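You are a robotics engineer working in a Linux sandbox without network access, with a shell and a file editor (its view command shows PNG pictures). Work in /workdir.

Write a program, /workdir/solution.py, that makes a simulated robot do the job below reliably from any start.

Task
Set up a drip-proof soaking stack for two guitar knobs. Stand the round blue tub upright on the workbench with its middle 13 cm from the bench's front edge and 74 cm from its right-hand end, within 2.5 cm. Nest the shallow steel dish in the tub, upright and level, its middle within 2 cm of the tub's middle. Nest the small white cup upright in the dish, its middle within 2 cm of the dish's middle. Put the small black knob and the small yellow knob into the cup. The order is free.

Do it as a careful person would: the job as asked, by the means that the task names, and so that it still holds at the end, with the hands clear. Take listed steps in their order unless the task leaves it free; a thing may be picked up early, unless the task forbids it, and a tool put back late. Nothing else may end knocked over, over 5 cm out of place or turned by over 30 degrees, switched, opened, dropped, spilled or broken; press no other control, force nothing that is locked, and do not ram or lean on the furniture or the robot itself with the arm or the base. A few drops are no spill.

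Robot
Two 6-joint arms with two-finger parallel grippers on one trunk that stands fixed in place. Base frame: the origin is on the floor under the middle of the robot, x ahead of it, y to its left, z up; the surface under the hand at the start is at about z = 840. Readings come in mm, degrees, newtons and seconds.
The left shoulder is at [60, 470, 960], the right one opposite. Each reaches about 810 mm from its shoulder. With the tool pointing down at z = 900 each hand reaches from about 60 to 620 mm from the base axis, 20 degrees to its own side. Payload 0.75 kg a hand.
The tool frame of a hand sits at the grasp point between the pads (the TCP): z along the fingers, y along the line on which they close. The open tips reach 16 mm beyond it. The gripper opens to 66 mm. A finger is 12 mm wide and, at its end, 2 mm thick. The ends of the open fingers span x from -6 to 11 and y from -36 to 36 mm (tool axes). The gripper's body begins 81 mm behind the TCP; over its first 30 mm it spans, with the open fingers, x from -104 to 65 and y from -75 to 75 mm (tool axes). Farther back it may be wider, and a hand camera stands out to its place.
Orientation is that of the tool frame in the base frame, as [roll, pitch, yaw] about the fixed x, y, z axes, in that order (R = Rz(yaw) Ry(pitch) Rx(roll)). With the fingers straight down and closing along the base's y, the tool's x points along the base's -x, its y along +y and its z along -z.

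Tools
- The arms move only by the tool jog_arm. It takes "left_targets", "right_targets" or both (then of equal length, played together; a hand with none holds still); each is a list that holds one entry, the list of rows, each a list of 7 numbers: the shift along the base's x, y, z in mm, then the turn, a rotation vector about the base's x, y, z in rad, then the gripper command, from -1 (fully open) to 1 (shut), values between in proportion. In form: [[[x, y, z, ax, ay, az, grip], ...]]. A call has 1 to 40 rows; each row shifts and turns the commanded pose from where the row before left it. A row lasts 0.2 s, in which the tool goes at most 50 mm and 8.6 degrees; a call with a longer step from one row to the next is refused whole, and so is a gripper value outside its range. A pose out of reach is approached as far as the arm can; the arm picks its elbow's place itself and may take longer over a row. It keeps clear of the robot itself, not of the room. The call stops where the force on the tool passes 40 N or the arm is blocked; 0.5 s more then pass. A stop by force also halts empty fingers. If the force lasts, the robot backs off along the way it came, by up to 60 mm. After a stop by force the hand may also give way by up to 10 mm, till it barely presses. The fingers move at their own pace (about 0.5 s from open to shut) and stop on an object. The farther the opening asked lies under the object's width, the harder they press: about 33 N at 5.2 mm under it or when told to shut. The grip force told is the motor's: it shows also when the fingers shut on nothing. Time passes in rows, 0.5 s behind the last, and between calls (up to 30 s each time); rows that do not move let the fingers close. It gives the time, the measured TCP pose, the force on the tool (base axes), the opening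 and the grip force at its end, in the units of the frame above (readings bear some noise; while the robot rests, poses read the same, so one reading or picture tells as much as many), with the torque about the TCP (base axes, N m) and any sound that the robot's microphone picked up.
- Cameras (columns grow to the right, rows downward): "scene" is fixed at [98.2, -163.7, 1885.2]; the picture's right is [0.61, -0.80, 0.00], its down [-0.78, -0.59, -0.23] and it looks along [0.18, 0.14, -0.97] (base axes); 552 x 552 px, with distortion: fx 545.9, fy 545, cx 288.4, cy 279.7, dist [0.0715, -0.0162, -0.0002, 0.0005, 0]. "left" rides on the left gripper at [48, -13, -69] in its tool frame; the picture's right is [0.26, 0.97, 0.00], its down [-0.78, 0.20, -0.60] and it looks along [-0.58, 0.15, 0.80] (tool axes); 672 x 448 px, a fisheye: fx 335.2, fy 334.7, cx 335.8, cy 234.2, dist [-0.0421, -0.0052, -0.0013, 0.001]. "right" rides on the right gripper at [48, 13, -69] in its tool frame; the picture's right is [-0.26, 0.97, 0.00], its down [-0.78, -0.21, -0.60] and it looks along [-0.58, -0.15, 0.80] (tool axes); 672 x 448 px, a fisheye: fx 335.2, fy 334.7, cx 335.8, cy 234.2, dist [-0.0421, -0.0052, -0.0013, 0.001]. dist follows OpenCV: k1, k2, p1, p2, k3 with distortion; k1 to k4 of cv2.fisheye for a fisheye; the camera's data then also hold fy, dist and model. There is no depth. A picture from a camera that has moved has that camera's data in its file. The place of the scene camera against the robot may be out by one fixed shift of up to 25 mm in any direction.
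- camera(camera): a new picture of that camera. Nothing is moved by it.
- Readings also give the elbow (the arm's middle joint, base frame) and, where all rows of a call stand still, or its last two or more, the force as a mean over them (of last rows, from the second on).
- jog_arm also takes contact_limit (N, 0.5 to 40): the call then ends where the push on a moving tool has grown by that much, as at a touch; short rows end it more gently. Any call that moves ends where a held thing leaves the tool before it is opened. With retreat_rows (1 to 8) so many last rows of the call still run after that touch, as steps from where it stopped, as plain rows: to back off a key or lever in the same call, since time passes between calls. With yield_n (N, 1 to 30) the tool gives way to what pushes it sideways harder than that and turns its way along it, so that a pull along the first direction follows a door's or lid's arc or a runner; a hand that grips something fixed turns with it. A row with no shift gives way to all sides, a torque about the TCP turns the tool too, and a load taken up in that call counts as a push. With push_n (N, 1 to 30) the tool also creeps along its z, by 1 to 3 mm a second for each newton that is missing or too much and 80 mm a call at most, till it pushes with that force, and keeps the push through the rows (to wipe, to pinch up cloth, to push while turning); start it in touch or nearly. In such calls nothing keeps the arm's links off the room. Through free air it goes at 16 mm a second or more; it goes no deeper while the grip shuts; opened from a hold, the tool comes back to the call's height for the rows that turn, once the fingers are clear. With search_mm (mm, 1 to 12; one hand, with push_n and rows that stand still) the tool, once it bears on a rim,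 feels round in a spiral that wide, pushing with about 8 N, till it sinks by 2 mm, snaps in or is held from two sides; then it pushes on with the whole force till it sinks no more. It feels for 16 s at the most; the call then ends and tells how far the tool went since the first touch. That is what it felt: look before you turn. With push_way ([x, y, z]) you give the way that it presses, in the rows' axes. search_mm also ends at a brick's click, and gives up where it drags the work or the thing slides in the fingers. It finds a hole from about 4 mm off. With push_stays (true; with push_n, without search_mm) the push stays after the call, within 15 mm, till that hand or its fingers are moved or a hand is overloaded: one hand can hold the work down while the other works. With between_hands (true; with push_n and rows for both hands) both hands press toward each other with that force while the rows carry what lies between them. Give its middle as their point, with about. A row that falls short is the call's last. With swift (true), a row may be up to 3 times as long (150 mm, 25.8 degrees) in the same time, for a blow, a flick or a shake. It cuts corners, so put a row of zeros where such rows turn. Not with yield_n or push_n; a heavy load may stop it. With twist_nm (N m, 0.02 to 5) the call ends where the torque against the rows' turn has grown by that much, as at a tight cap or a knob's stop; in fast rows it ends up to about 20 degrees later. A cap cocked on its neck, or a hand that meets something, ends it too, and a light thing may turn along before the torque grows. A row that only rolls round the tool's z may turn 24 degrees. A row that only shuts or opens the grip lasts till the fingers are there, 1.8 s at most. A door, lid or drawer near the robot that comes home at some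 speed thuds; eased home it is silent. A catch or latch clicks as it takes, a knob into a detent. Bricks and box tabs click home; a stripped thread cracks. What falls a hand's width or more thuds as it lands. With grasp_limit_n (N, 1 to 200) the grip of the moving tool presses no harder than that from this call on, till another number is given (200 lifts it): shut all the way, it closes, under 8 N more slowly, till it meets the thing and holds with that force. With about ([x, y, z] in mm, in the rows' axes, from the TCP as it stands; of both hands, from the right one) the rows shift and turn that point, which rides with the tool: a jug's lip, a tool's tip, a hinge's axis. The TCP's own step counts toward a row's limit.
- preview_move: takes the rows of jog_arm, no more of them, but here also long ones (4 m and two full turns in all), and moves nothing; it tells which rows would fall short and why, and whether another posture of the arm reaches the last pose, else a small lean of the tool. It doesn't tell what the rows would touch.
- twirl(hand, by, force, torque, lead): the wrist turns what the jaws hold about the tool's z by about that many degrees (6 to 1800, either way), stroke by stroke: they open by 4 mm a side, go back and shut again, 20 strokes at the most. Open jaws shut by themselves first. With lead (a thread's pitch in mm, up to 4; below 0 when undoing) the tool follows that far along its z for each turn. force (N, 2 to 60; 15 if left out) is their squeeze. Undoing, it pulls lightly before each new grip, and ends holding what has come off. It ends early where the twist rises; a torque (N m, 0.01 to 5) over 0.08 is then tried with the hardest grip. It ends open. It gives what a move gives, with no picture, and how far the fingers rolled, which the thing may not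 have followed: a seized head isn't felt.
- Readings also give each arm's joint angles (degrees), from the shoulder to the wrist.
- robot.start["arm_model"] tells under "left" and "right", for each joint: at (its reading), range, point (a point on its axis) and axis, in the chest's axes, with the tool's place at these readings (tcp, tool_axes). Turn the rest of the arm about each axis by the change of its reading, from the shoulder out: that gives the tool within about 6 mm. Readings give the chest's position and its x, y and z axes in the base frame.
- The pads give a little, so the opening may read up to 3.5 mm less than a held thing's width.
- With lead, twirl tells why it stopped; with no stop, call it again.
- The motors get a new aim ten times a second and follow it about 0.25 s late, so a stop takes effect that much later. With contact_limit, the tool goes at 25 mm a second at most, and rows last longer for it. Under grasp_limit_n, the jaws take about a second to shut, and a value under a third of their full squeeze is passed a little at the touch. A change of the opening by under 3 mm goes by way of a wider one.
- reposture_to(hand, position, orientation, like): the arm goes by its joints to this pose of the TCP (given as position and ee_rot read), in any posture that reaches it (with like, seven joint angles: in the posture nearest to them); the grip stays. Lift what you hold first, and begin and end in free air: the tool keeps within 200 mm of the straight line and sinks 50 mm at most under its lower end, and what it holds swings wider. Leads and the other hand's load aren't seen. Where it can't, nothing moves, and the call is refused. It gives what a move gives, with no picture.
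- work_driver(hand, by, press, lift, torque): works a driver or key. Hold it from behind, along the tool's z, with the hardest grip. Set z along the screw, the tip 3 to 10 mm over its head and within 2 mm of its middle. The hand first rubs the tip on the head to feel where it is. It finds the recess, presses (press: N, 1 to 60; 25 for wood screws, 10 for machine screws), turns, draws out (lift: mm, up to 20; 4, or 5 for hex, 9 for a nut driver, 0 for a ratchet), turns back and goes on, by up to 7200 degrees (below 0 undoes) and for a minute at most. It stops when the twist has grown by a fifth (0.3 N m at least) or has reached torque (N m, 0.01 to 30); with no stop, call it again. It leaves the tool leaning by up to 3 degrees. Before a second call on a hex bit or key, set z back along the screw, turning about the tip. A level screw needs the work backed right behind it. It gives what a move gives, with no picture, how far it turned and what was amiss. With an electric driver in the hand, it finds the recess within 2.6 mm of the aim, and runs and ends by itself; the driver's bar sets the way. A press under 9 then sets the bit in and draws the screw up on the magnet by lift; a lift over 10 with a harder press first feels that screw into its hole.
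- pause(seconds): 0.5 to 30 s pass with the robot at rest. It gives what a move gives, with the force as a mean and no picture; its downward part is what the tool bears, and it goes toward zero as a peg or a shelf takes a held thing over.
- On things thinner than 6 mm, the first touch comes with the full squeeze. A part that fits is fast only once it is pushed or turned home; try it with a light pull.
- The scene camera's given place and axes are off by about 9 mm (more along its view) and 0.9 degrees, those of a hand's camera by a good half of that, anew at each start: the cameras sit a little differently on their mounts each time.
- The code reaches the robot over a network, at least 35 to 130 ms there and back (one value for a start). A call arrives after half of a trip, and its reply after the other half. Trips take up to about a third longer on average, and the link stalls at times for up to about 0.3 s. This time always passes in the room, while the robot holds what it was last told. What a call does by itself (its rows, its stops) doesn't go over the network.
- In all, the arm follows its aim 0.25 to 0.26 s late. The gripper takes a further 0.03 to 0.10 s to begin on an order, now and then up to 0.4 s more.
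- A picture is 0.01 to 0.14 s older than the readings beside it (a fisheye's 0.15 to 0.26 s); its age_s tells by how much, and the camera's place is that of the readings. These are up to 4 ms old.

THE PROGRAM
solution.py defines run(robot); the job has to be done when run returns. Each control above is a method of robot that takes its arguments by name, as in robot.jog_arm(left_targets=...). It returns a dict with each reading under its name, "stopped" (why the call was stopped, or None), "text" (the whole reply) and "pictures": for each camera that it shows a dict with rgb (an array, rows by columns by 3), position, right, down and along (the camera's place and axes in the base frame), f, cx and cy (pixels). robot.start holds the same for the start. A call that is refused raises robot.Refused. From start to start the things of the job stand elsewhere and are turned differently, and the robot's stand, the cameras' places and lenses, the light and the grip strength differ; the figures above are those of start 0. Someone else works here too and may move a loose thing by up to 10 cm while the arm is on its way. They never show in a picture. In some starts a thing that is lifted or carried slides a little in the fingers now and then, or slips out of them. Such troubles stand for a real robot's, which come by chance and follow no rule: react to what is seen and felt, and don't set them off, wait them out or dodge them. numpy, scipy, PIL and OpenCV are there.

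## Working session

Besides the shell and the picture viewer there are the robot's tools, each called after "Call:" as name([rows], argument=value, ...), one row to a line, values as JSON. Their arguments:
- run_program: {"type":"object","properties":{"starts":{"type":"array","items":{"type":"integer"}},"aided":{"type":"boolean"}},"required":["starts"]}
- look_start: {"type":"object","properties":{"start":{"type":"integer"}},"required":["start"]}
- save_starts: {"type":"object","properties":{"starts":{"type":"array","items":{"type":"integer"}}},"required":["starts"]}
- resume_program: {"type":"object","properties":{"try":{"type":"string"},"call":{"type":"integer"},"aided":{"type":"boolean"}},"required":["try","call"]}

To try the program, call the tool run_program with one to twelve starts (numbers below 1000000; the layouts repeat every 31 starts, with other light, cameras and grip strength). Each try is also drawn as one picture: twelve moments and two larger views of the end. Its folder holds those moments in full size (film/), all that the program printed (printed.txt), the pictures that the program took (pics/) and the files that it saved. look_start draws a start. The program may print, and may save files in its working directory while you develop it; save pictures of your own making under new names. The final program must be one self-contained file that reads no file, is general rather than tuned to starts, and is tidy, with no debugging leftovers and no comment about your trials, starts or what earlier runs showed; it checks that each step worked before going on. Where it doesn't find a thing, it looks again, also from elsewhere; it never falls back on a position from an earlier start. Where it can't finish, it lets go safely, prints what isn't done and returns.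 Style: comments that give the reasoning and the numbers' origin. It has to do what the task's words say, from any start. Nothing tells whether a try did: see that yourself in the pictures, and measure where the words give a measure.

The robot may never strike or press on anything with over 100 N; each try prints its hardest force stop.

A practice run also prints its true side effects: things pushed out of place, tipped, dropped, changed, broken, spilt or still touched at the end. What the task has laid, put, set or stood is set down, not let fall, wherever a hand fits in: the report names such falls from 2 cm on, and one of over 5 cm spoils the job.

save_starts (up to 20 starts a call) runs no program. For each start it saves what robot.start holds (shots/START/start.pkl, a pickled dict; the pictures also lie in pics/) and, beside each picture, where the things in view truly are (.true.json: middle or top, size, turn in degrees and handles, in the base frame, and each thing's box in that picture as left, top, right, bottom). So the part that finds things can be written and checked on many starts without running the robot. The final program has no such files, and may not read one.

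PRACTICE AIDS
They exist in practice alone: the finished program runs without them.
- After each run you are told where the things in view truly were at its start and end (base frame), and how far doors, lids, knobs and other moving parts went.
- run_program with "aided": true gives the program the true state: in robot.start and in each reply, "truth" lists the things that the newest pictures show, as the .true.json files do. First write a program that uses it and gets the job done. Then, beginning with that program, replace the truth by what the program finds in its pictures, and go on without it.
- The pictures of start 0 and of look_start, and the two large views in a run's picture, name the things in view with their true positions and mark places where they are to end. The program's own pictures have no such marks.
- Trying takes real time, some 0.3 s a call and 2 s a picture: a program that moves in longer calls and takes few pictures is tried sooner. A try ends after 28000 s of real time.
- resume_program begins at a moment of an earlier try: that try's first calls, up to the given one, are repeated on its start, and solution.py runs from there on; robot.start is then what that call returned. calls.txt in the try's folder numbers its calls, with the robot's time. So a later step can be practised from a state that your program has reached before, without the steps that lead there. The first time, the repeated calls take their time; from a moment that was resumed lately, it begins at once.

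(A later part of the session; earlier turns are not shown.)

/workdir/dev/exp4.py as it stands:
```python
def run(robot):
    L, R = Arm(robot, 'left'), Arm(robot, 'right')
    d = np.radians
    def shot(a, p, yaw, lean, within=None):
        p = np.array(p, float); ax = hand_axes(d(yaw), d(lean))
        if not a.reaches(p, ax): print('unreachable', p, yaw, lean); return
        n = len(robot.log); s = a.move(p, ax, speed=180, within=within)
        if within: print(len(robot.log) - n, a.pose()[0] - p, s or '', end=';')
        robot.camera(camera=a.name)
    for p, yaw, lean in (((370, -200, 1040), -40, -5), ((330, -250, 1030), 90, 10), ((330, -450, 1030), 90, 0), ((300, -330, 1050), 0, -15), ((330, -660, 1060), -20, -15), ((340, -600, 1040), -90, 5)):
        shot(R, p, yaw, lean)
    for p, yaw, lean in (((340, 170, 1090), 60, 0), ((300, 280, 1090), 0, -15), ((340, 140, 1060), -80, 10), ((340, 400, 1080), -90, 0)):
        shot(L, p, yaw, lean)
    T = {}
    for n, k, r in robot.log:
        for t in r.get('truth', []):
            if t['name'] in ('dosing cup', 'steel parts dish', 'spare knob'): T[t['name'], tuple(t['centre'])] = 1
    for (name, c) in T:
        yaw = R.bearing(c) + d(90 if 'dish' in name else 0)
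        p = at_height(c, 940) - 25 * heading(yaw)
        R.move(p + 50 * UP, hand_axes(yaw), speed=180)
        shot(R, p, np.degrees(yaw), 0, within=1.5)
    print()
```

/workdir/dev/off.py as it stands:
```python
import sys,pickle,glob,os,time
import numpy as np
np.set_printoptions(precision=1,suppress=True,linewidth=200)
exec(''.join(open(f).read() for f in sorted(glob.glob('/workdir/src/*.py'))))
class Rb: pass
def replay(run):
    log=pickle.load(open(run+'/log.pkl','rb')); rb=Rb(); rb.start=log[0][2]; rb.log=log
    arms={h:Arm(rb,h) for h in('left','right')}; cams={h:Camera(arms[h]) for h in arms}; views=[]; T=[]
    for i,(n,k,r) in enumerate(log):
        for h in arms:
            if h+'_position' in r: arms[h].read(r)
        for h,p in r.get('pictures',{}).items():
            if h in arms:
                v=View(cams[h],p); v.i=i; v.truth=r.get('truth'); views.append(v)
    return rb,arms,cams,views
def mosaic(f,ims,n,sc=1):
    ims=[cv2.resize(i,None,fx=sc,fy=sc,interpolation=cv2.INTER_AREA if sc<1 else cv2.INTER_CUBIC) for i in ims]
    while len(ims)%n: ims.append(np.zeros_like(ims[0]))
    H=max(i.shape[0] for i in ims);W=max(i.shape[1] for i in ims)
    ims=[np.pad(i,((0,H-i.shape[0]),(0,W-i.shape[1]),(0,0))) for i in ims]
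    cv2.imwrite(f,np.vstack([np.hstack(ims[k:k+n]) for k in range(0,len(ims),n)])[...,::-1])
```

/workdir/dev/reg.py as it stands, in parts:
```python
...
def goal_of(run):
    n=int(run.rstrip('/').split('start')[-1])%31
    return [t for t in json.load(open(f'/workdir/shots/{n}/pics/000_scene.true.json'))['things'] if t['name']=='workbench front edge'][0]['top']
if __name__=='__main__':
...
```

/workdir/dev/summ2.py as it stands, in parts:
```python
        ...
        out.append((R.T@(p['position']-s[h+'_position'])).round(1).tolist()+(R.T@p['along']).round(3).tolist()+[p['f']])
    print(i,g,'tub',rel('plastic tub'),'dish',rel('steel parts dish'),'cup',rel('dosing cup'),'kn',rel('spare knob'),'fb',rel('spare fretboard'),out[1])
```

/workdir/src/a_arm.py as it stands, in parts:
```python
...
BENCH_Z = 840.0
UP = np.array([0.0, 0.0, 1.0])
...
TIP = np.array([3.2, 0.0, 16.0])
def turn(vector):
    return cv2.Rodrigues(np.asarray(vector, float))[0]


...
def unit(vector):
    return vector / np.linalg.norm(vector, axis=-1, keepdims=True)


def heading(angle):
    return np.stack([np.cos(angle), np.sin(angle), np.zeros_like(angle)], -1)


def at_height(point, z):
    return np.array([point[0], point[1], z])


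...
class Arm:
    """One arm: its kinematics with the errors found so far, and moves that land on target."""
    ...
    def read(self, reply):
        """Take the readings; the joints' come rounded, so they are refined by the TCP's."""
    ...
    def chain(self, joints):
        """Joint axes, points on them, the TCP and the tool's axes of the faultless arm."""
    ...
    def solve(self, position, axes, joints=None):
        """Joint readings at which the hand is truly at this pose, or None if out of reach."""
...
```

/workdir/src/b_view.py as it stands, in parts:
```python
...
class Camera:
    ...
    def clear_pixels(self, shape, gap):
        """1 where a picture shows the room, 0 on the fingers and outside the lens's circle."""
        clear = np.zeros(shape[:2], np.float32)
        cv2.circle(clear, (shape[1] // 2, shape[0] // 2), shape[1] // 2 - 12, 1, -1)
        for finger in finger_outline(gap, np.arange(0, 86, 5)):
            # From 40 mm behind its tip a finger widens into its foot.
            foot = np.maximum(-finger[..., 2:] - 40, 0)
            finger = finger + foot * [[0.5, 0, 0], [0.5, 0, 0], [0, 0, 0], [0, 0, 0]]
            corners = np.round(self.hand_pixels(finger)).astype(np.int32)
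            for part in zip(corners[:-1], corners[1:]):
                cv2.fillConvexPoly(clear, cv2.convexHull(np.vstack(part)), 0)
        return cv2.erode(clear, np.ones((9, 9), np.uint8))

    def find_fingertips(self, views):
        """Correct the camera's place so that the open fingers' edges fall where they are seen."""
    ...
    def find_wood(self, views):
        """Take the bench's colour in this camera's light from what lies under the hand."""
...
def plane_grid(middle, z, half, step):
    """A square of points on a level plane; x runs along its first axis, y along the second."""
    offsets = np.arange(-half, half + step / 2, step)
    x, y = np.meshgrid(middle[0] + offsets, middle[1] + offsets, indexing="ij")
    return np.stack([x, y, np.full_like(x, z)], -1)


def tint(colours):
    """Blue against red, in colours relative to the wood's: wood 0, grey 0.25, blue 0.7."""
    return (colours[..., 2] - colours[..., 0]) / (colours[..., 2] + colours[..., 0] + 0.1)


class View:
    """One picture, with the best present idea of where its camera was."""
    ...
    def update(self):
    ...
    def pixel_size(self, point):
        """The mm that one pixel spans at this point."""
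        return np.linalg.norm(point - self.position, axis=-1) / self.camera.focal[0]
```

View /workdir/dev/m1.png

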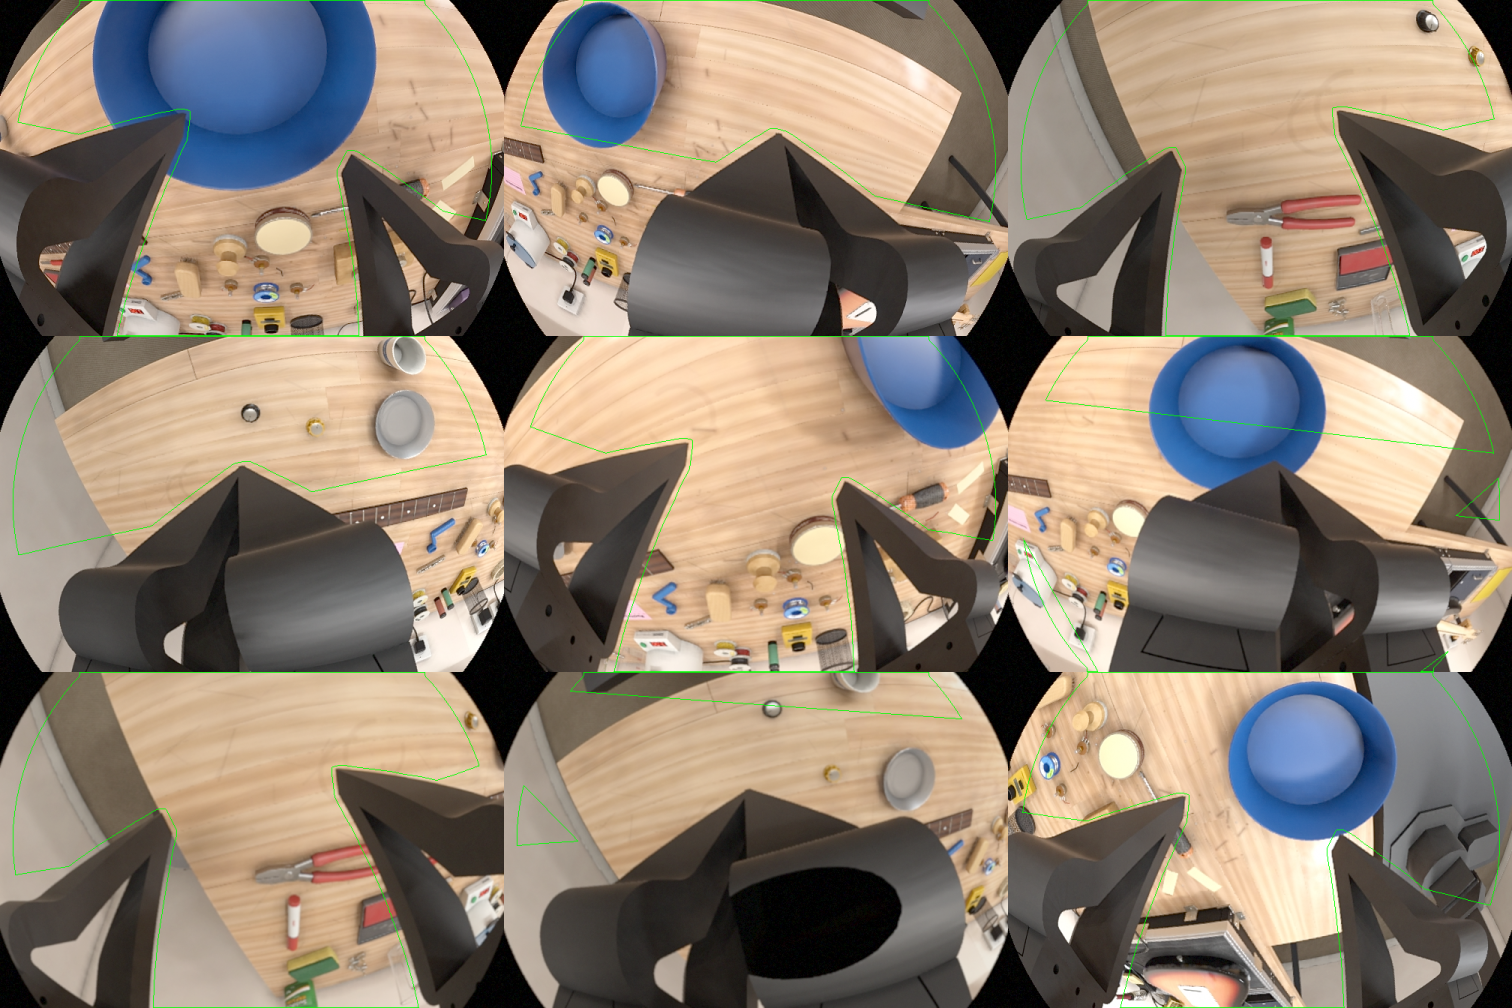

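```bash
cd /workdir; export OMP_NUM_THREADS=1 OPENBLAS_NUM_THREADS=1; python3 - <<'EOF'
s=open('src/b_view.py').read()
s=s.replace('''            foot = np.maximum(-finger[..., 2:] - 40, 0)
            finger = finger + foot * [[0.5, 0, 0], [0.5, 0, 0], [0, 0, 0], [0, 0, 0]]
''','''            foot = np.clip(-finger[..., 2:] - 40, 0, 20)
            side = np.sign(finger[0, 0, 1])
            finger = finger + foot * [[0.3, 0.7 * side, 0], [0.3, 0, 0], [0, 0, 0], [0, 0, 0]]
''').replace("np.arange(0, 86, 5)","np.arange(0, 81, 5)")
open('src/b_view.py','w').write(s)
EOF
cat > src/c_find.py <<'EOF'


class Thing:
    """A thing of the job: its shape as measured from pictures, and where it has been seen."""

    def __init__(self, name, rim, foot, height, floor=0.0):
        self.name = name
        self.rim, self.foot = rim, foot  # outer radii at the top and at the bottom
        self.height, self.floor = height, floor  # of its top and its inner floor over its foot
        self.spots = []

    def radius(self, height):
        return self.foot + (self.rim - self.foot) * np.clip(height / self.height, 0, 1)


class Sighting:
    """Rays to points of an outline in one view.

    Each ray should meet its level at `radius` from the thing's middle: measured along its
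    own normal where one is given (a line or a point), else radially (a ring).
    """

    def __init__(self, view, points, radius, where, quality, normals=None):
        self.view, self.rays, self.levels = view, view.rays(points), points[:, 2]
        self.radius, self.where, self.quality, self.normals = radius, where, quality, normals
        across = unit((points - where)[:, :2]) if normals is None else normals
        # Besides each point's own noise of a pixel, the whole outline may seem shifted by
        # half a pixel, and wider or narrower by 0.8 mm.
        pixel = view.pixel_size(points) ** 2 / np.maximum(view.position[2] - self.levels, 30) * 335
        noise = np.diag(pixel ** 2) + (0.3 ** 2 + (0.5 * pixel.mean()) ** 2) * across @ across.T
        if len(points) > 2:
            noise += 0.8 ** 2
        self.whiten = np.linalg.inv(np.linalg.cholesky(noise))

    def misses(self, spot):
        """Weighted misses, with their slopes by the view's pose and by the spot's three values."""
        view = self.view
        rays = self.rays @ view.axes.T
        points = view.position + rays * ((self.levels - view.position[2]) / rays[:, 2])[:, None]
        offsets = points[:, :2] - spot[:2]
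        if self.normals is None:
            normals = unit(offsets)
        else:
            normals = self.normals @ turn(spot[2] * UP)[:2, :2].T
        by_shift = np.c_[normals, -(normals * rays[:, :2]).sum(1) / rays[:, 2]]
        by_view = np.c_[by_shift, np.cross(points - view.tips, by_shift)]
        by_spot = np.c_[-normals, normals[:, 0] * offsets[:, 1] - normals[:, 1] * offsets[:, 0]]
        misses = (normals * offsets).sum(1) - self.radius
        return self.whiten @ misses, self.whiten @ by_view, self.whiten @ by_spot


def ring_scores(view, thing, grid):
    """For each point of a level grid, how well edges and colour suit the thing's rim there."""
    step = grid[1, 0, 0] - grid[0, 0, 0]
    colours, seen = view.colours(grid, 0.4 * step / view.pixel_size(at_height(view.position, grid[0, 0, 2])))
    seen = cv2.erode(seen.astype(np.float32), np.ones((3, 3), np.uint8))
    colours = np.dstack([0.5 * np.log(colours[..., 1] + 0.2), 2 * tint(colours)])
    along_x, along_y = np.gradient(cv2.GaussianBlur(colours, (0, 0), 0.8), axis=(0, 1))
    # An edge counts by its direction alone, either way round, once it is plainly there.
    strength = (along_x ** 2 + along_y ** 2).sum(2) + 0.03 ** 2
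    cosine = (along_x ** 2 - along_y ** 2).sum(2) / strength * seen
    sine = 2 * (along_x * along_y).sum(2) / strength * seen
    radius = thing.rim / step
    x, y = np.mgrid[-int(radius) - 3:int(radius) + 4, -int(radius) - 3:int(radius) + 4]
    ring = np.exp(-0.5 * ((np.hypot(x, y) - radius + 0.3) / 0.7) ** 2)
    ring /= ring.sum()
    inside = 1.0 * (np.hypot(x, y) < 0.9 * radius)

    def spread(image, kernel):
        return cv2.filter2D(image.astype(np.float32), -1, kernel, borderType=cv2.BORDER_CONSTANT)

    angle = 2 * np.arctan2(y, x)
    score = spread(cosine, ring * np.cos(angle)) + spread(sine, ring * np.sin(angle))
    score /= np.maximum(spread(seen, ring), 0.6)
    low, high = (0.45, 1.0) if thing.name == "tub" else (0.07, 0.5)
    if thing.name == "tub":
        inside *= np.hypot(x, y) > 0.75 * radius  # the middle may hold the dish
    suits = seen * (colours[..., 1] > 2 * low) * (colours[..., 1] < 2 * high)
    return score * np.minimum(spread(suits, inside) / (spread(seen, inside) + 1) / 0.6, 1)


def trace_ring(view, middle, radius, reach, axes=np.eye(3)):
    """Edge points near a ring that lies in the first two of `axes`, and their share of its length."""
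    angles = np.linspace(0, 2 * np.pi, 72, endpoint=False)
    outward = heading(angles) @ axes.T
    pixel = view.pixel_size(middle)
    offsets = np.arange(-reach - pixel, reach + pixel, pixel / 3)
    spokes = middle + (radius + offsets)[:, None] * outward[:, None]
    colours, seen = view.colours(spokes, 0.8)
    colours = np.dstack([0.25 * np.log(colours[..., 1] + 0.2), 2 * tint(colours)])
    steps = np.linalg.norm(colours[:, 6:] - colours[:, :-6], axis=2)
    best = steps.argmax(1)
    seen = seen.all(1)
    good = seen & (steps.max(1) > 0.04) & (best > 0) & (best < steps.shape[1] - 1)
    return spokes[np.arange(len(angles)), best + 3][good], seen.mean()


def find_vessel(view, thing, around, half, z):
    """The best sighting of a round vessel whose foot is at height z, within a square."""
    step = thing.rim / 18
    grid = plane_grid(around, z + thing.height, half + thing.rim + 4 * step, step)
    scores = ring_scores(view, thing, grid)
    rise = view.position[2] - z - thing.height
    scores *= np.linalg.norm((grid - view.position)[..., :2], axis=2) < 1.3 * rise
    scores *= np.abs(grid - around)[..., :2].max(2) <= half
    if scores.max() < 0.3:
        return None
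    middle, radius = grid[np.unravel_index(scores.argmax(), scores.shape)], thing.rim
    pixel = view.pixel_size(middle)
    for reach in (1.5 * step + pixel, 1.0 + 1.5 * pixel):
        points, share = trace_ring(view, middle, radius, reach)
        if len(points) < 25:
            return None
        fit = least_squares(
            lambda ring: np.r_[np.linalg.norm(points[:, :2] - ring[:2], axis=1) - ring[2],
                               (ring[2] - thing.rim) / 5],
            np.r_[middle[:2], radius], loss="cauchy", f_scale=0.3 + 0.5 * pixel)
        middle, radius = np.r_[fit.x[:2], middle[2]], fit.x[2]
    points = points[np.abs(fit.fun[:-1]) < 0.6 + pixel]
    if len(points) < 25:
        return None
    sighting = Sighting(view, points[::3], thing.rim, at_height(middle, z), scores.max())
    sighting.info = (scores.max(), len(points) / 72 / share, share, radius / thing.rim)
    return sighting


def find_knob(view, thing, around, half, z):
    """The best sighting of a knob: a round patch of its size, black or yellow round a grey cap."""
    step = float(np.clip(0.8 * view.pixel_size(at_height(view.position, z)), 0.4, 1.0))
    grid = plane_grid(around, z + 0.43 * thing.height, half + 25, step)
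    colours, seen = view.colours(grid)
    if thing.name == "black knob":
        shade, limits = colours.max(2), (0.5, 0.38, 0.26)
    else:
        shade, limits = tint(colours) + (colours[..., 0] < 0.2), (-0.2, -0.28, -0.38)
    best = None
    for limit in limits:
        mask = cv2.morphologyEx(((shade < limit) | ~seen).astype(np.uint8), cv2.MORPH_CLOSE,
                                np.ones((3, 3), np.uint8))
        for outline in cv2.findContours(mask, cv2.RETR_CCOMP, cv2.CHAIN_APPROX_NONE)[0]:
            if not 40 < len(outline) * step < 200:
                continue
            hull = cv2.convexHull(outline)
            moments = cv2.moments(hull)
            if moments["m00"] * step ** 2 < 200:
                continue
            column, row = moments["m10"] / moments["m00"], moments["m01"] / moments["m00"]
            middle = grid[0, 0] + [row * step, column * step, 0]
            # Seen at a slant, the patch is drawn out by the knob's height.
            slant = np.linalg.norm((middle - view.position)[:2]) / (view.position - middle)[2]
            sides = np.sort(cv2.minAreaRect(hull)[1]) * step + step
            due = np.array([23.8, 23.8 + 9 * slant * min(slant, 1) ** 0.5])
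            size = np.abs(np.log(sides / due)).max()
            inner = np.zeros(mask.shape, np.uint8)
            cv2.fillConvexPoly(inner, hull, 1)
            outer = np.zeros(mask.shape, np.uint8)
            cv2.polylines(outer, [hull], True, 1, int(8 / step))
            outer = (outer > 0) & (inner == 0)
            inner = inner > 0
            contrast = np.median(shade[outer]) - np.percentile(shade[inner], 15)
            cap = np.percentile(tint(colours[inner]), 90)
            quality = 1 - size / 0.5
            if slant < 1.2 and size < 0.25 and seen[outer].all() and contrast > 0.15 and (
                    best is None or quality > best.quality):
                best = Sighting(view, np.array([middle, middle]), 0.0, at_height(middle, z),
                                quality, np.eye(2))
                best.info = (size, contrast, cap, slant, limit)
    return best


def find_edge(view, inward):
    """The bench's edge that has the wood on its side `inward`: a long step from cold to warm."""
    rise = view.position[2] - BENCH_Z
    step = rise / 150
    grid = plane_grid(view.position, BENCH_Z, 1.3 * rise, step)
    if inward[1]:
        grid = grid.transpose(1, 0, 2)
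    colours, seen = view.colours(grid)
    colours = colours * view.camera.wood
    warmth = (colours[..., 0] - colours[..., 2]) / (view.camera.wood[0] - view.camera.wood[2])
    wood = cv2.GaussianBlur(np.clip((warmth - 0.3) / 0.3, 0, 1).astype(np.float32), (0, 0), 1)
    # Coming from outside, the edge is where wood first goes on for 12 mm after 30 mm of none.
    band = int(30 / step)
    summed = np.cumsum(wood * seen, 0)
    counted = np.cumsum(seen, 0)
    rows = np.arange(band, len(grid) // 2)
    short = int(12 / step)
    found = ((summed[rows - 2] < 4) & (counted[rows + short] - counted[rows - band] == band + short)
             & (summed[rows + short] - summed[rows] > 0.75 * short) & (wood[rows] > 0.3))
    columns = np.flatnonzero(found.any(0))
    if len(columns) * step < 80:
        return None
    rows = rows[found.argmax(0)[columns]]
    # Place each point to a fraction of a step, where the brightness rises fastest.
    slope = np.gradient(cv2.GaussianBlur(colours[..., 0].astype(np.float32), (0, 0), 1), axis=0)
    near = rows + np.arange(-3, 4)[:, None]
    weights = np.maximum(slope[near, columns], 0) ** 3 + 1e-9
    rows = (near * weights).sum(0) / weights.sum(0)
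    points = grid[0, columns] + (rows * step)[:, None] * inward
    across, along = points @ inward, points @ np.cross(UP, inward)
    agree = np.zeros(len(points), bool)
    for skew in np.radians(np.arange(-10, 10.1, 0.2)):
        level = across - skew * along
        close = np.abs(level[:, None] - level[::4]) < 0.8 * step
        if close.sum(0).max() > agree.sum():
            agree = close[:, close.sum(0).argmax()]
    if agree.sum() * step < 80:
        return None
    points = points[agree]
    points = points[np.linspace(0, len(points) - 1, 14).astype(int)][1:-1]
    sighting = Sighting(view, points, 0.0, points.mean(0), agree.sum() * step,
                        np.tile(inward[:2], (len(points), 1)))
    sighting.info = (agree.mean(), agree.sum() * step)
    return sighting
EOF
cat > src/d_map.py <<'EOF'


class Spot:
    """One stay of a thing in one place (or the bench's corner), with its sightings there."""

    def __init__(self, where, turn_spread=1e-4):
        self.values = np.array([where[0], where[1], 0.0])  # x, y and turn
        self.spread = np.array([1e3, 1e3, turn_spread])
        self.z = where[2]
        self.sightings = []

    @property
    def where(self):
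        return at_height(self.values, self.z)


def adjust(arms, spots, rounds=3):
    """Fit the arms' errors, each view's pose and all places to all sightings at once."""
    views = list({sighting.view: 0 for spot in spots for sighting in spot.sightings})
    blocks = ([(arm, arm.errors, Arm.SPREAD) for arm in arms]
              + [(view, view.errors, View.SPREAD) for view in views]
              + [(spot, spot.values, spot.spread) for spot in spots])
    ends = np.cumsum([len(values) for _, values, _ in blocks])
    index = {owner: np.arange(end - len(values), end)
             for (owner, values, _), end in zip(blocks, ends)}
    for _ in range(rounds):
        normal, pull = np.zeros((ends[-1], ends[-1])), np.zeros(ends[-1])

        def add(columns, slopes, misses):
            normal[np.ix_(columns, columns)] += slopes.T @ slopes
            pull[columns] -= slopes.T @ misses

        for owner, values, spread in blocks:
            add(index[owner], np.diag(1 / spread), values / spread * (spread < 1e3))
        for arm in arms:
            # The tips lie within some millimetres of their readings, which ties the map to the base.
            for view in [view for view in views if view.arm is arm][:6:2]:
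                _, _, tcp, tool = arm.chain(view.joints)
                add(index[arm], view.slopes[:3, :len(Arm.SPREAD)] / 7,
                    (view.tips - tcp - tool @ TIP) / 7)
        for spot in spots:
            for sighting in spot.sightings:
                view = sighting.view
                misses, by_view, by_spot = sighting.misses(spot.values)
                # A sighting that disagrees with the rest counts for less.
                weight = 1 / np.sqrt(1 + misses @ misses / 25)
                add(np.r_[index[view.arm], index[view], index[spot]],
                    weight * np.c_[by_view @ view.slopes, by_spot], weight * misses)
        change = np.linalg.solve(normal, pull)
        for owner, values, _ in blocks:
            values += change[index[owner]]
        for view in views:
            view.update()
EOF
cat > dev/t3.py <<'EOF'
from off import *
def things(): return [Thing('tub',98.5,81,71,4),Thing('dish',51.5,38,23,4),Thing('cup',25,20,55,7),Thing('black knob',10.5,12.3,13),Thing('yellow knob',10.5,12.3,13)]
NM={'tub':'plastic tub','dish':'steel parts dish','cup':'dosing cup','black knob':'spare knob','yellow knob':'spare knob'}
V=int(os.environ.get('V',0))
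for run in sys.argv[1:]:
    rb,arms,cams,views=replay(run); t0=time.time()
    truth={}
    for n,k,r in rb.log:
        for t in r.get('truth',[]): truth.setdefault(t['name'],set()).add(tuple(t.get('centre',t.get('top',[0,0]))[:2]))
    sv=views[:12]
    for h in arms:
        vs=[v for v in sv if v.arm.name==h and v.gap>65]; cams[h].find_fingertips(vs); cams[h].find_wood(vs)
    for v in views: v.mask(); v.update()
    for ps,gate in enumerate((40,8,6)):
        TH=things(); bench=Spot([220,-760,840],0.02)
        for v in (sv if ps<2 else views):
            for inward in np.eye(3)[:2]:
                s=find_edge(v,inward)
                if s:
                    g=np.array(list(truth['workbench front edge'])[0])-[130,740]; e=s.where@inward-g@inward[:2]
                    if V and ps==V-1 or abs(e)>gate+10: print('  ',ps,v.i,v.arm.name,'edge',inward[:2],s.where,'err %.1f'%e,np.round(s.info,2).tolist())
                    if abs(e)<50: bench.sightings.append(s)
            for th in TH:
                s=(find_knob if 'knob' in th.name else find_vessel)(v,th,at_height(v.position,840),1.3*(v.position[2]-840),840)
                if not s or s.where[0]>620 or s.where[0]<180: continue
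                e=min((s.where[:2]-np.array(t) for t in truth[NM[th.name]]),key=np.linalg.norm)
                if V and ps==V-1 or np.linalg.norm(e)>gate+10: print('  ',ps,v.i,v.arm.name,th.name,s.where,'err',e,np.round(s.info,2).tolist())
                sp=[p for p in th.spots if np.linalg.norm(p.where-s.where)<gate]
                if not sp: sp=[Spot(s.where)]; th.spots+=sp
                sp[0].sightings.append(s)
        spots=[bench]+[p for th in TH for p in th.spots]
        adjust(list(arms.values()),spots,6)
        for v in views: v.update()
    g=np.array(list(truth['workbench front edge'])[0]); Rz=turn(bench.values[2]*UP)[:2,:2]
    print(run[8:],'%.0fs'%(time.time()-t0),'yaw %.2f'%np.degrees(bench.values[2]),'goal',bench.values[:2]+Rz@[130,740]-g,end=' ')
    for th in TH:
        for p in th.spots:
            w=Rz.T@(p.values[:2]-bench.values[:2])-[130,740]+g
            print(th.name[:3],len(p.sightings),min((w-np.array(t) for t in truth[NM[th.name]]),key=np.linalg.norm),'chi %.0f'%np.max([(s.misses(p.values)[0]**2).sum() for s in p.sightings]),end=' | ')
    print('edge chi',np.round([(s.misses(bench.values)[0]**2).sum() for s in bench.sightings]).astype(int))
EOF
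cd dev; V=3 python3 t3.py ../runs/007_start10
```

```text
   0 0 right edge [0. 1.] [ 329.7 -701.5  840. ] err 58.5 [1.0, 266.72]
   0 2 right black knob [536.6 -67.5 840. ] err [ 91.6 304.5] [0.14, 0.3, 0.03, 0.79, 0.38]
   0 10 right cup [ 443.2 -776.4  840. ] err [ 142.2 -389.4] [0.38, 0.36, 1.0, 1.01]
   0 10 right black knob [ 549.9 -630.2  840. ] err [ 104.9 -258.2] [0.08, 0.3, 0.09, 0.78, 0.5]
   0 14 left yellow knob [591.7 108.3 840. ] err [146.7 480.3] [0.24, 0.34, -0.18, 0.81, -0.2]
   0 18 left black knob [500.5 -66.6 840. ] err [ 55.5 305.4] [0.25, 0.17, -0.05, 1.11, 0.26]
   0 20 left yellow knob [520.5 346.  840. ] err [ 75.5 718. ] [0.25, 0.25, -0.1, 0.66, -0.2]
   1 0 right edge [0. 1.] [ 336.1 -740.   840. ] err 20.0 [1.0, 282.22]
   1 0 right black knob [ 244.7 -391.1  840. ] err [-3.3 18.9] [0.02, 0.47, 0.24, 0.27, 0.5]
   1 2 right black knob [519.5 -72.1 840. ] err [ 74.5 299.9] [0.06, 0.32, 0.03, 0.72, 0.38]
   1 2 right yellow knob [ 438.1 -351.4  840. ] err [-6.9 20.6] [0.18, 0.48, 0.09, 0.8, -0.2]
   1 6 right cup [ 266.7 -300.3  840. ] err [-4.3 17.7] [0.87, 0.97, 1.0, 1.03]
   1 8 right black knob [ 244.9 -391.3  840. ] err [-3.1 18.7] [0.05, 0.6, 0.24, 0.31, 0.5]
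   1 8 right yellow knob [ 436.7 -354.1  840. ] err [-8.3 17.9] [0.22, 0.41, 0.13, 0.56, -0.2]
   1 10 right cup [ 430.6 -749.3  840. ] err [ 129.6 -362.3] [0.38, 0.36, 1.0, 1.0]
   1 10 right black knob [ 526.1 -600.7  840. ] err [  81.1 -228.7] [0.13, 0.3, 0.08, 0.71, 0.5]
   1 12 right cup [ 187.  -547.6  840. ] err [-114.  -160.6] [0.39, 0.38, 1.0, 1.02]
   1 14 left yellow knob [610.2 118.6 840. ] err [165.2 490.6] [0.25, 0.34, -0.18, 0.85, -0.2]
   1 18 left black knob [516.  -62.3 840. ] err [ 71.  309.7] [0.24, 0.17, -0.05, 1.1, 0.26]
   1 20 left yellow knob [519.9 355.6 840. ] err [ 74.9 727.6] [0.25, 0.25, -0.11, 0.65, -0.2]
   2 0 right edge [1. 0.] [ 193.7 -570.5  840. ] err -1.3 [0.98, 369.27]
   2 0 right edge [0. 1.] [ 335.2 -753.9  840. ] err 6.1 [1.0, 282.38]
   2 0 right dish [ 402.6 -196.7  840. ] err [-5.4  3.3] [0.94, 1.0, 0.68, 1.01]
   2 0 right cup [ 266.2 -312.7  840. ] err [-4.8  5.3] [0.89, 1.0, 1.0, 1.04]
   2 0 right black knob [ 243.3 -403.4  840. ] err [-4.7  6.6] [0.03, 0.47, 0.24, 0.27, 0.5]
   2 0 left edge [1. 0.] [200.1 591.8 840. ] err 5.1 [0.84, 135.79]
   2 0 left tub [382.1 194.4 840. ] err [-2.9 -1.6] [0.98, 0.93, 0.6, 1.0]
   2 2 right edge [1. 0.] [ 194.3 -380.3  840. ] err -0.7 [1.0, 287.99]
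   2 2 right dish [ 402.7 -196.6  840. ] err [-5.3  3.4] [0.94, 1.0, 0.94, 1.0]
   2 2 right cup [ 265.9 -312.8  840. ] err [-5.1  5.2] [0.9, 0.86, 1.0, 1.03]
   2 2 right black knob [516.8 -85.5 840. ] err [ 71.8 286.5] [0.06, 0.3, 0.03, 0.71, 0.38]
   2 2 right yellow knob [ 436.6 -363.1  840. ] err [-8.4  8.9] [0.18, 0.48, 0.08, 0.8, -0.2]
   2 4 right edge [1. 0.] [ 195.3 -190.8  840. ] err 0.3 [0.99, 163.32]
   2 4 right dish [ 402.9 -196.9  840. ] err [-5.1  3.1] [0.92, 1.0, 0.94, 1.01]
   2 6 right edge [1. 0.] [ 194.6 -333.   840. ] err -0.4 [0.98, 214.41]
   2 6 right dish [ 403.  -197.7  840. ] err [-5.   2.3] [0.86, 0.82, 1.0, 1.01]
   2 6 right cup [ 265.7 -312.4  840. ] err [-5.3  5.6] [0.86, 0.99, 1.0, 1.03]
   2 8 right edge [1. 0.] [ 194.4 -424.7  840. ] err -0.6 [0.89, 506.28]
   2 8 right cup [ 265.8 -312.6  840. ] err [-5.2  5.4] [0.9, 1.0, 1.0, 1.02]
   2 8 right black knob [ 243.5 -403.5  840. ] err [-4.5  6.5] [0.08, 0.6, 0.24, 0.32, 0.5]
   2 8 right yellow knob [ 435.2 -366.1  840. ] err [-9.8  5.9] [0.21, 0.4, 0.13, 0.55, -0.2]
   2 10 right edge [1. 0.] [ 193.4 -646.1  840. ] err -1.6 [0.98, 80.91]
   2 10 right edge [0. 1.] [ 399.4 -754.7  840. ] err 5.3 [1.0, 267.63]
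   2 10 right cup [ 427.1 -759.1  840. ] err [ 126.1 -372.1] [0.38, 0.35, 1.0, 0.99]
   2 10 right black knob [ 521.3 -611.5  840. ] err [  76.3 -239.5] [0.14, 0.32, 0.09, 0.69, 0.5]
   2 12 right edge [1. 0.] [ 193.1 -553.7  840. ] err -1.9 [1.0, 85.99]
   2 12 right edge [0. 1.] [ 339.1 -753.9  840. ] err 6.1 [1.0, 109.78]
   2 14 left edge [1. 0.] [197.6 250.6 840. ] err 2.6 [0.86, 259.86]
   2 14 left tub [382.3 193.7 840. ] err [-2.7 -2.3] [0.99, 1.0, 0.79, 1.0]
   2 14 left yellow knob [604.8 132.6 840. ] err [159.8 504.6] [0.23, 0.34, -0.17, 0.85, -0.2]
   2 16 left edge [1. 0.] [199.  425.9 840. ] err 4.0 [0.97, 555.96]
   2 16 left tub [382.6 193.6 840. ] err [-2.4 -2.4] [0.98, 0.98, 0.74, 1.0]
   2 18 left edge [1. 0.] [197.   29.5 840. ] err 2.0 [1.0, 190.54]
   2 18 left tub [382.5 193.7 840. ] err [-2.5 -2.3] [0.98, 1.0, 0.64, 1.0]
   2 18 left black knob [507.8 -42.1 840. ] err [ 62.8 329.9] [0.22, 0.17, -0.05, 1.06, 0.26]
   2 20 left edge [1. 0.] [198.2 358.7 840. ] err 3.2 [1.0, 174.19]
   2 20 left tub [382.3 194.3 840. ] err [-2.7 -1.7] [0.97, 0.93, 1.0, 1.01]
   2 20 left yellow knob [517.6 368.1 840. ] err [ 72.6 740.1] [0.24, 0.25, -0.1, 0.63, -0.2]
   2 25 right dish [ 403.6 -197.3  840. ] err [-4.4  2.7] [0.91, 1.0, 1.0, 0.99]
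   2 25 right cup [ 414.6 -215.1  840. ] err [143.6 102.9] [0.61, 1.0, 1.0, 1.09]
   2 25 right black knob [ 286.4 -320.2  840. ] err [38.4 89.8] [0.24, 0.24, 0.04, 0.96, 0.38]
   2 29 right edge [1. 0.] [ 194.7 -253.   840. ] err -0.3 [1.0, 141.05]
   2 29 right cup [ 295.3 -381.4  840. ] err [-5.7  5.6] [0.89, 0.82, 0.76, 0.98]
   2 29 right black knob [ 241.4 -403.4  840. ] err [-6.6  6.6] [0.03, 0.63, 0.21, 0.35, 0.38]
   2 33 right yellow knob [ 437.7 -368.5  840. ] err [-7.3  3.5] [0.05, 0.45, 0.14, 0.37, -0.2]
   2 36 right cup [ 294.4 -381.4  840. ] err [-6.6  5.6] [0.88, 0.82, 1.0, 1.01]
   2 36 right black knob [ 241.7 -404.8  840. ] err [-6.3  5.2] [0.05, 0.51, 0.19, 0.37, 0.38]
007_start10 89s yaw -0.19 goal [0.9 6.2] tub 5 [-4.9 -6.7] chi 5 | dis 5 [-5.9 -2.6] chi 5 | cup 4 [-5.1 -1.4] chi 4 | cup 1 [ 129.1 -377. ] chi 4 | cup 1 [142.2  97.9] chi 10 | cup 2 [-3.9 -0.1] chi 9 | bla 4 [-4.3 -0.5] chi 1 | bla 1 [ 70.6 281.7] chi 0 | bla 1 [  77.2 -244.1] chi 0 | bla 1 [ 59.6 327.8] chi 0 | bla 1 [37.8 83.4] chi 0 | yel 3 [-7.5 -0.2] chi 4 | yel 1 [156.8 501.4] chi 0 | yel 1 [ 70.1 735.7] chi 0 | edge chi [1 1 0 0 0 1 6 0 0 0 0 0 1 0 0 0]
```

```bash
cd /workdir/dev; export OMP_NUM_THREADS=1 OPENBLAS_NUM_THREADS=1; cat > t4.py <<'EOF'
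from off import *
ims=[]
for run in sorted(glob.glob('../runs/00[67]_*')):
    rb,arms,cams,views=replay(run); vs=[v for v in views if v.arm.name=='right']
    cams['right'].find_fingertips(vs[:7]); cams['right'].find_wood(vs[:7])
    K={tuple(t['centre']) for n,k,r in rb.log for t in r.get('truth',[]) if t['name']=='spare knob'}
    got=[]
    for v in vs:
        v.mask(); v.update()
        for k in K:
            g=plane_grid(k,846,40,0.5); c,seen=v.colours(g)
            if seen.mean()<0.7: continue
            t=cv2.GaussianBlur(tint(c).astype(np.float32),(0,0),10); 
            if tint(c)[seen].min()>-0.3 or np.percentile(c[...,0][seen],1)<0.25: continue
            b=cv2.GaussianBlur((c[...,2]*seen+~seen).astype(np.float32),(0,0),14); i,j=np.unravel_index(b.argmin(),b.shape)
            c,seen=v.colours(plane_grid(g[i,j],846,24,0.4))
            gray=lambda a: np.dstack([np.clip(a*255,0,255)]*3)
            got.append(np.vstack([np.clip(c*v.camera.wood,0,255),gray(tint(c)+0.6),gray(c[...,2]*0.8)]).astype(np.uint8))
    ims+=got[:2]+got[-1:]
mosaic('m1.png',ims[:24],12,1)
EOF
python3 t4.py
```

```text
(no output)
```

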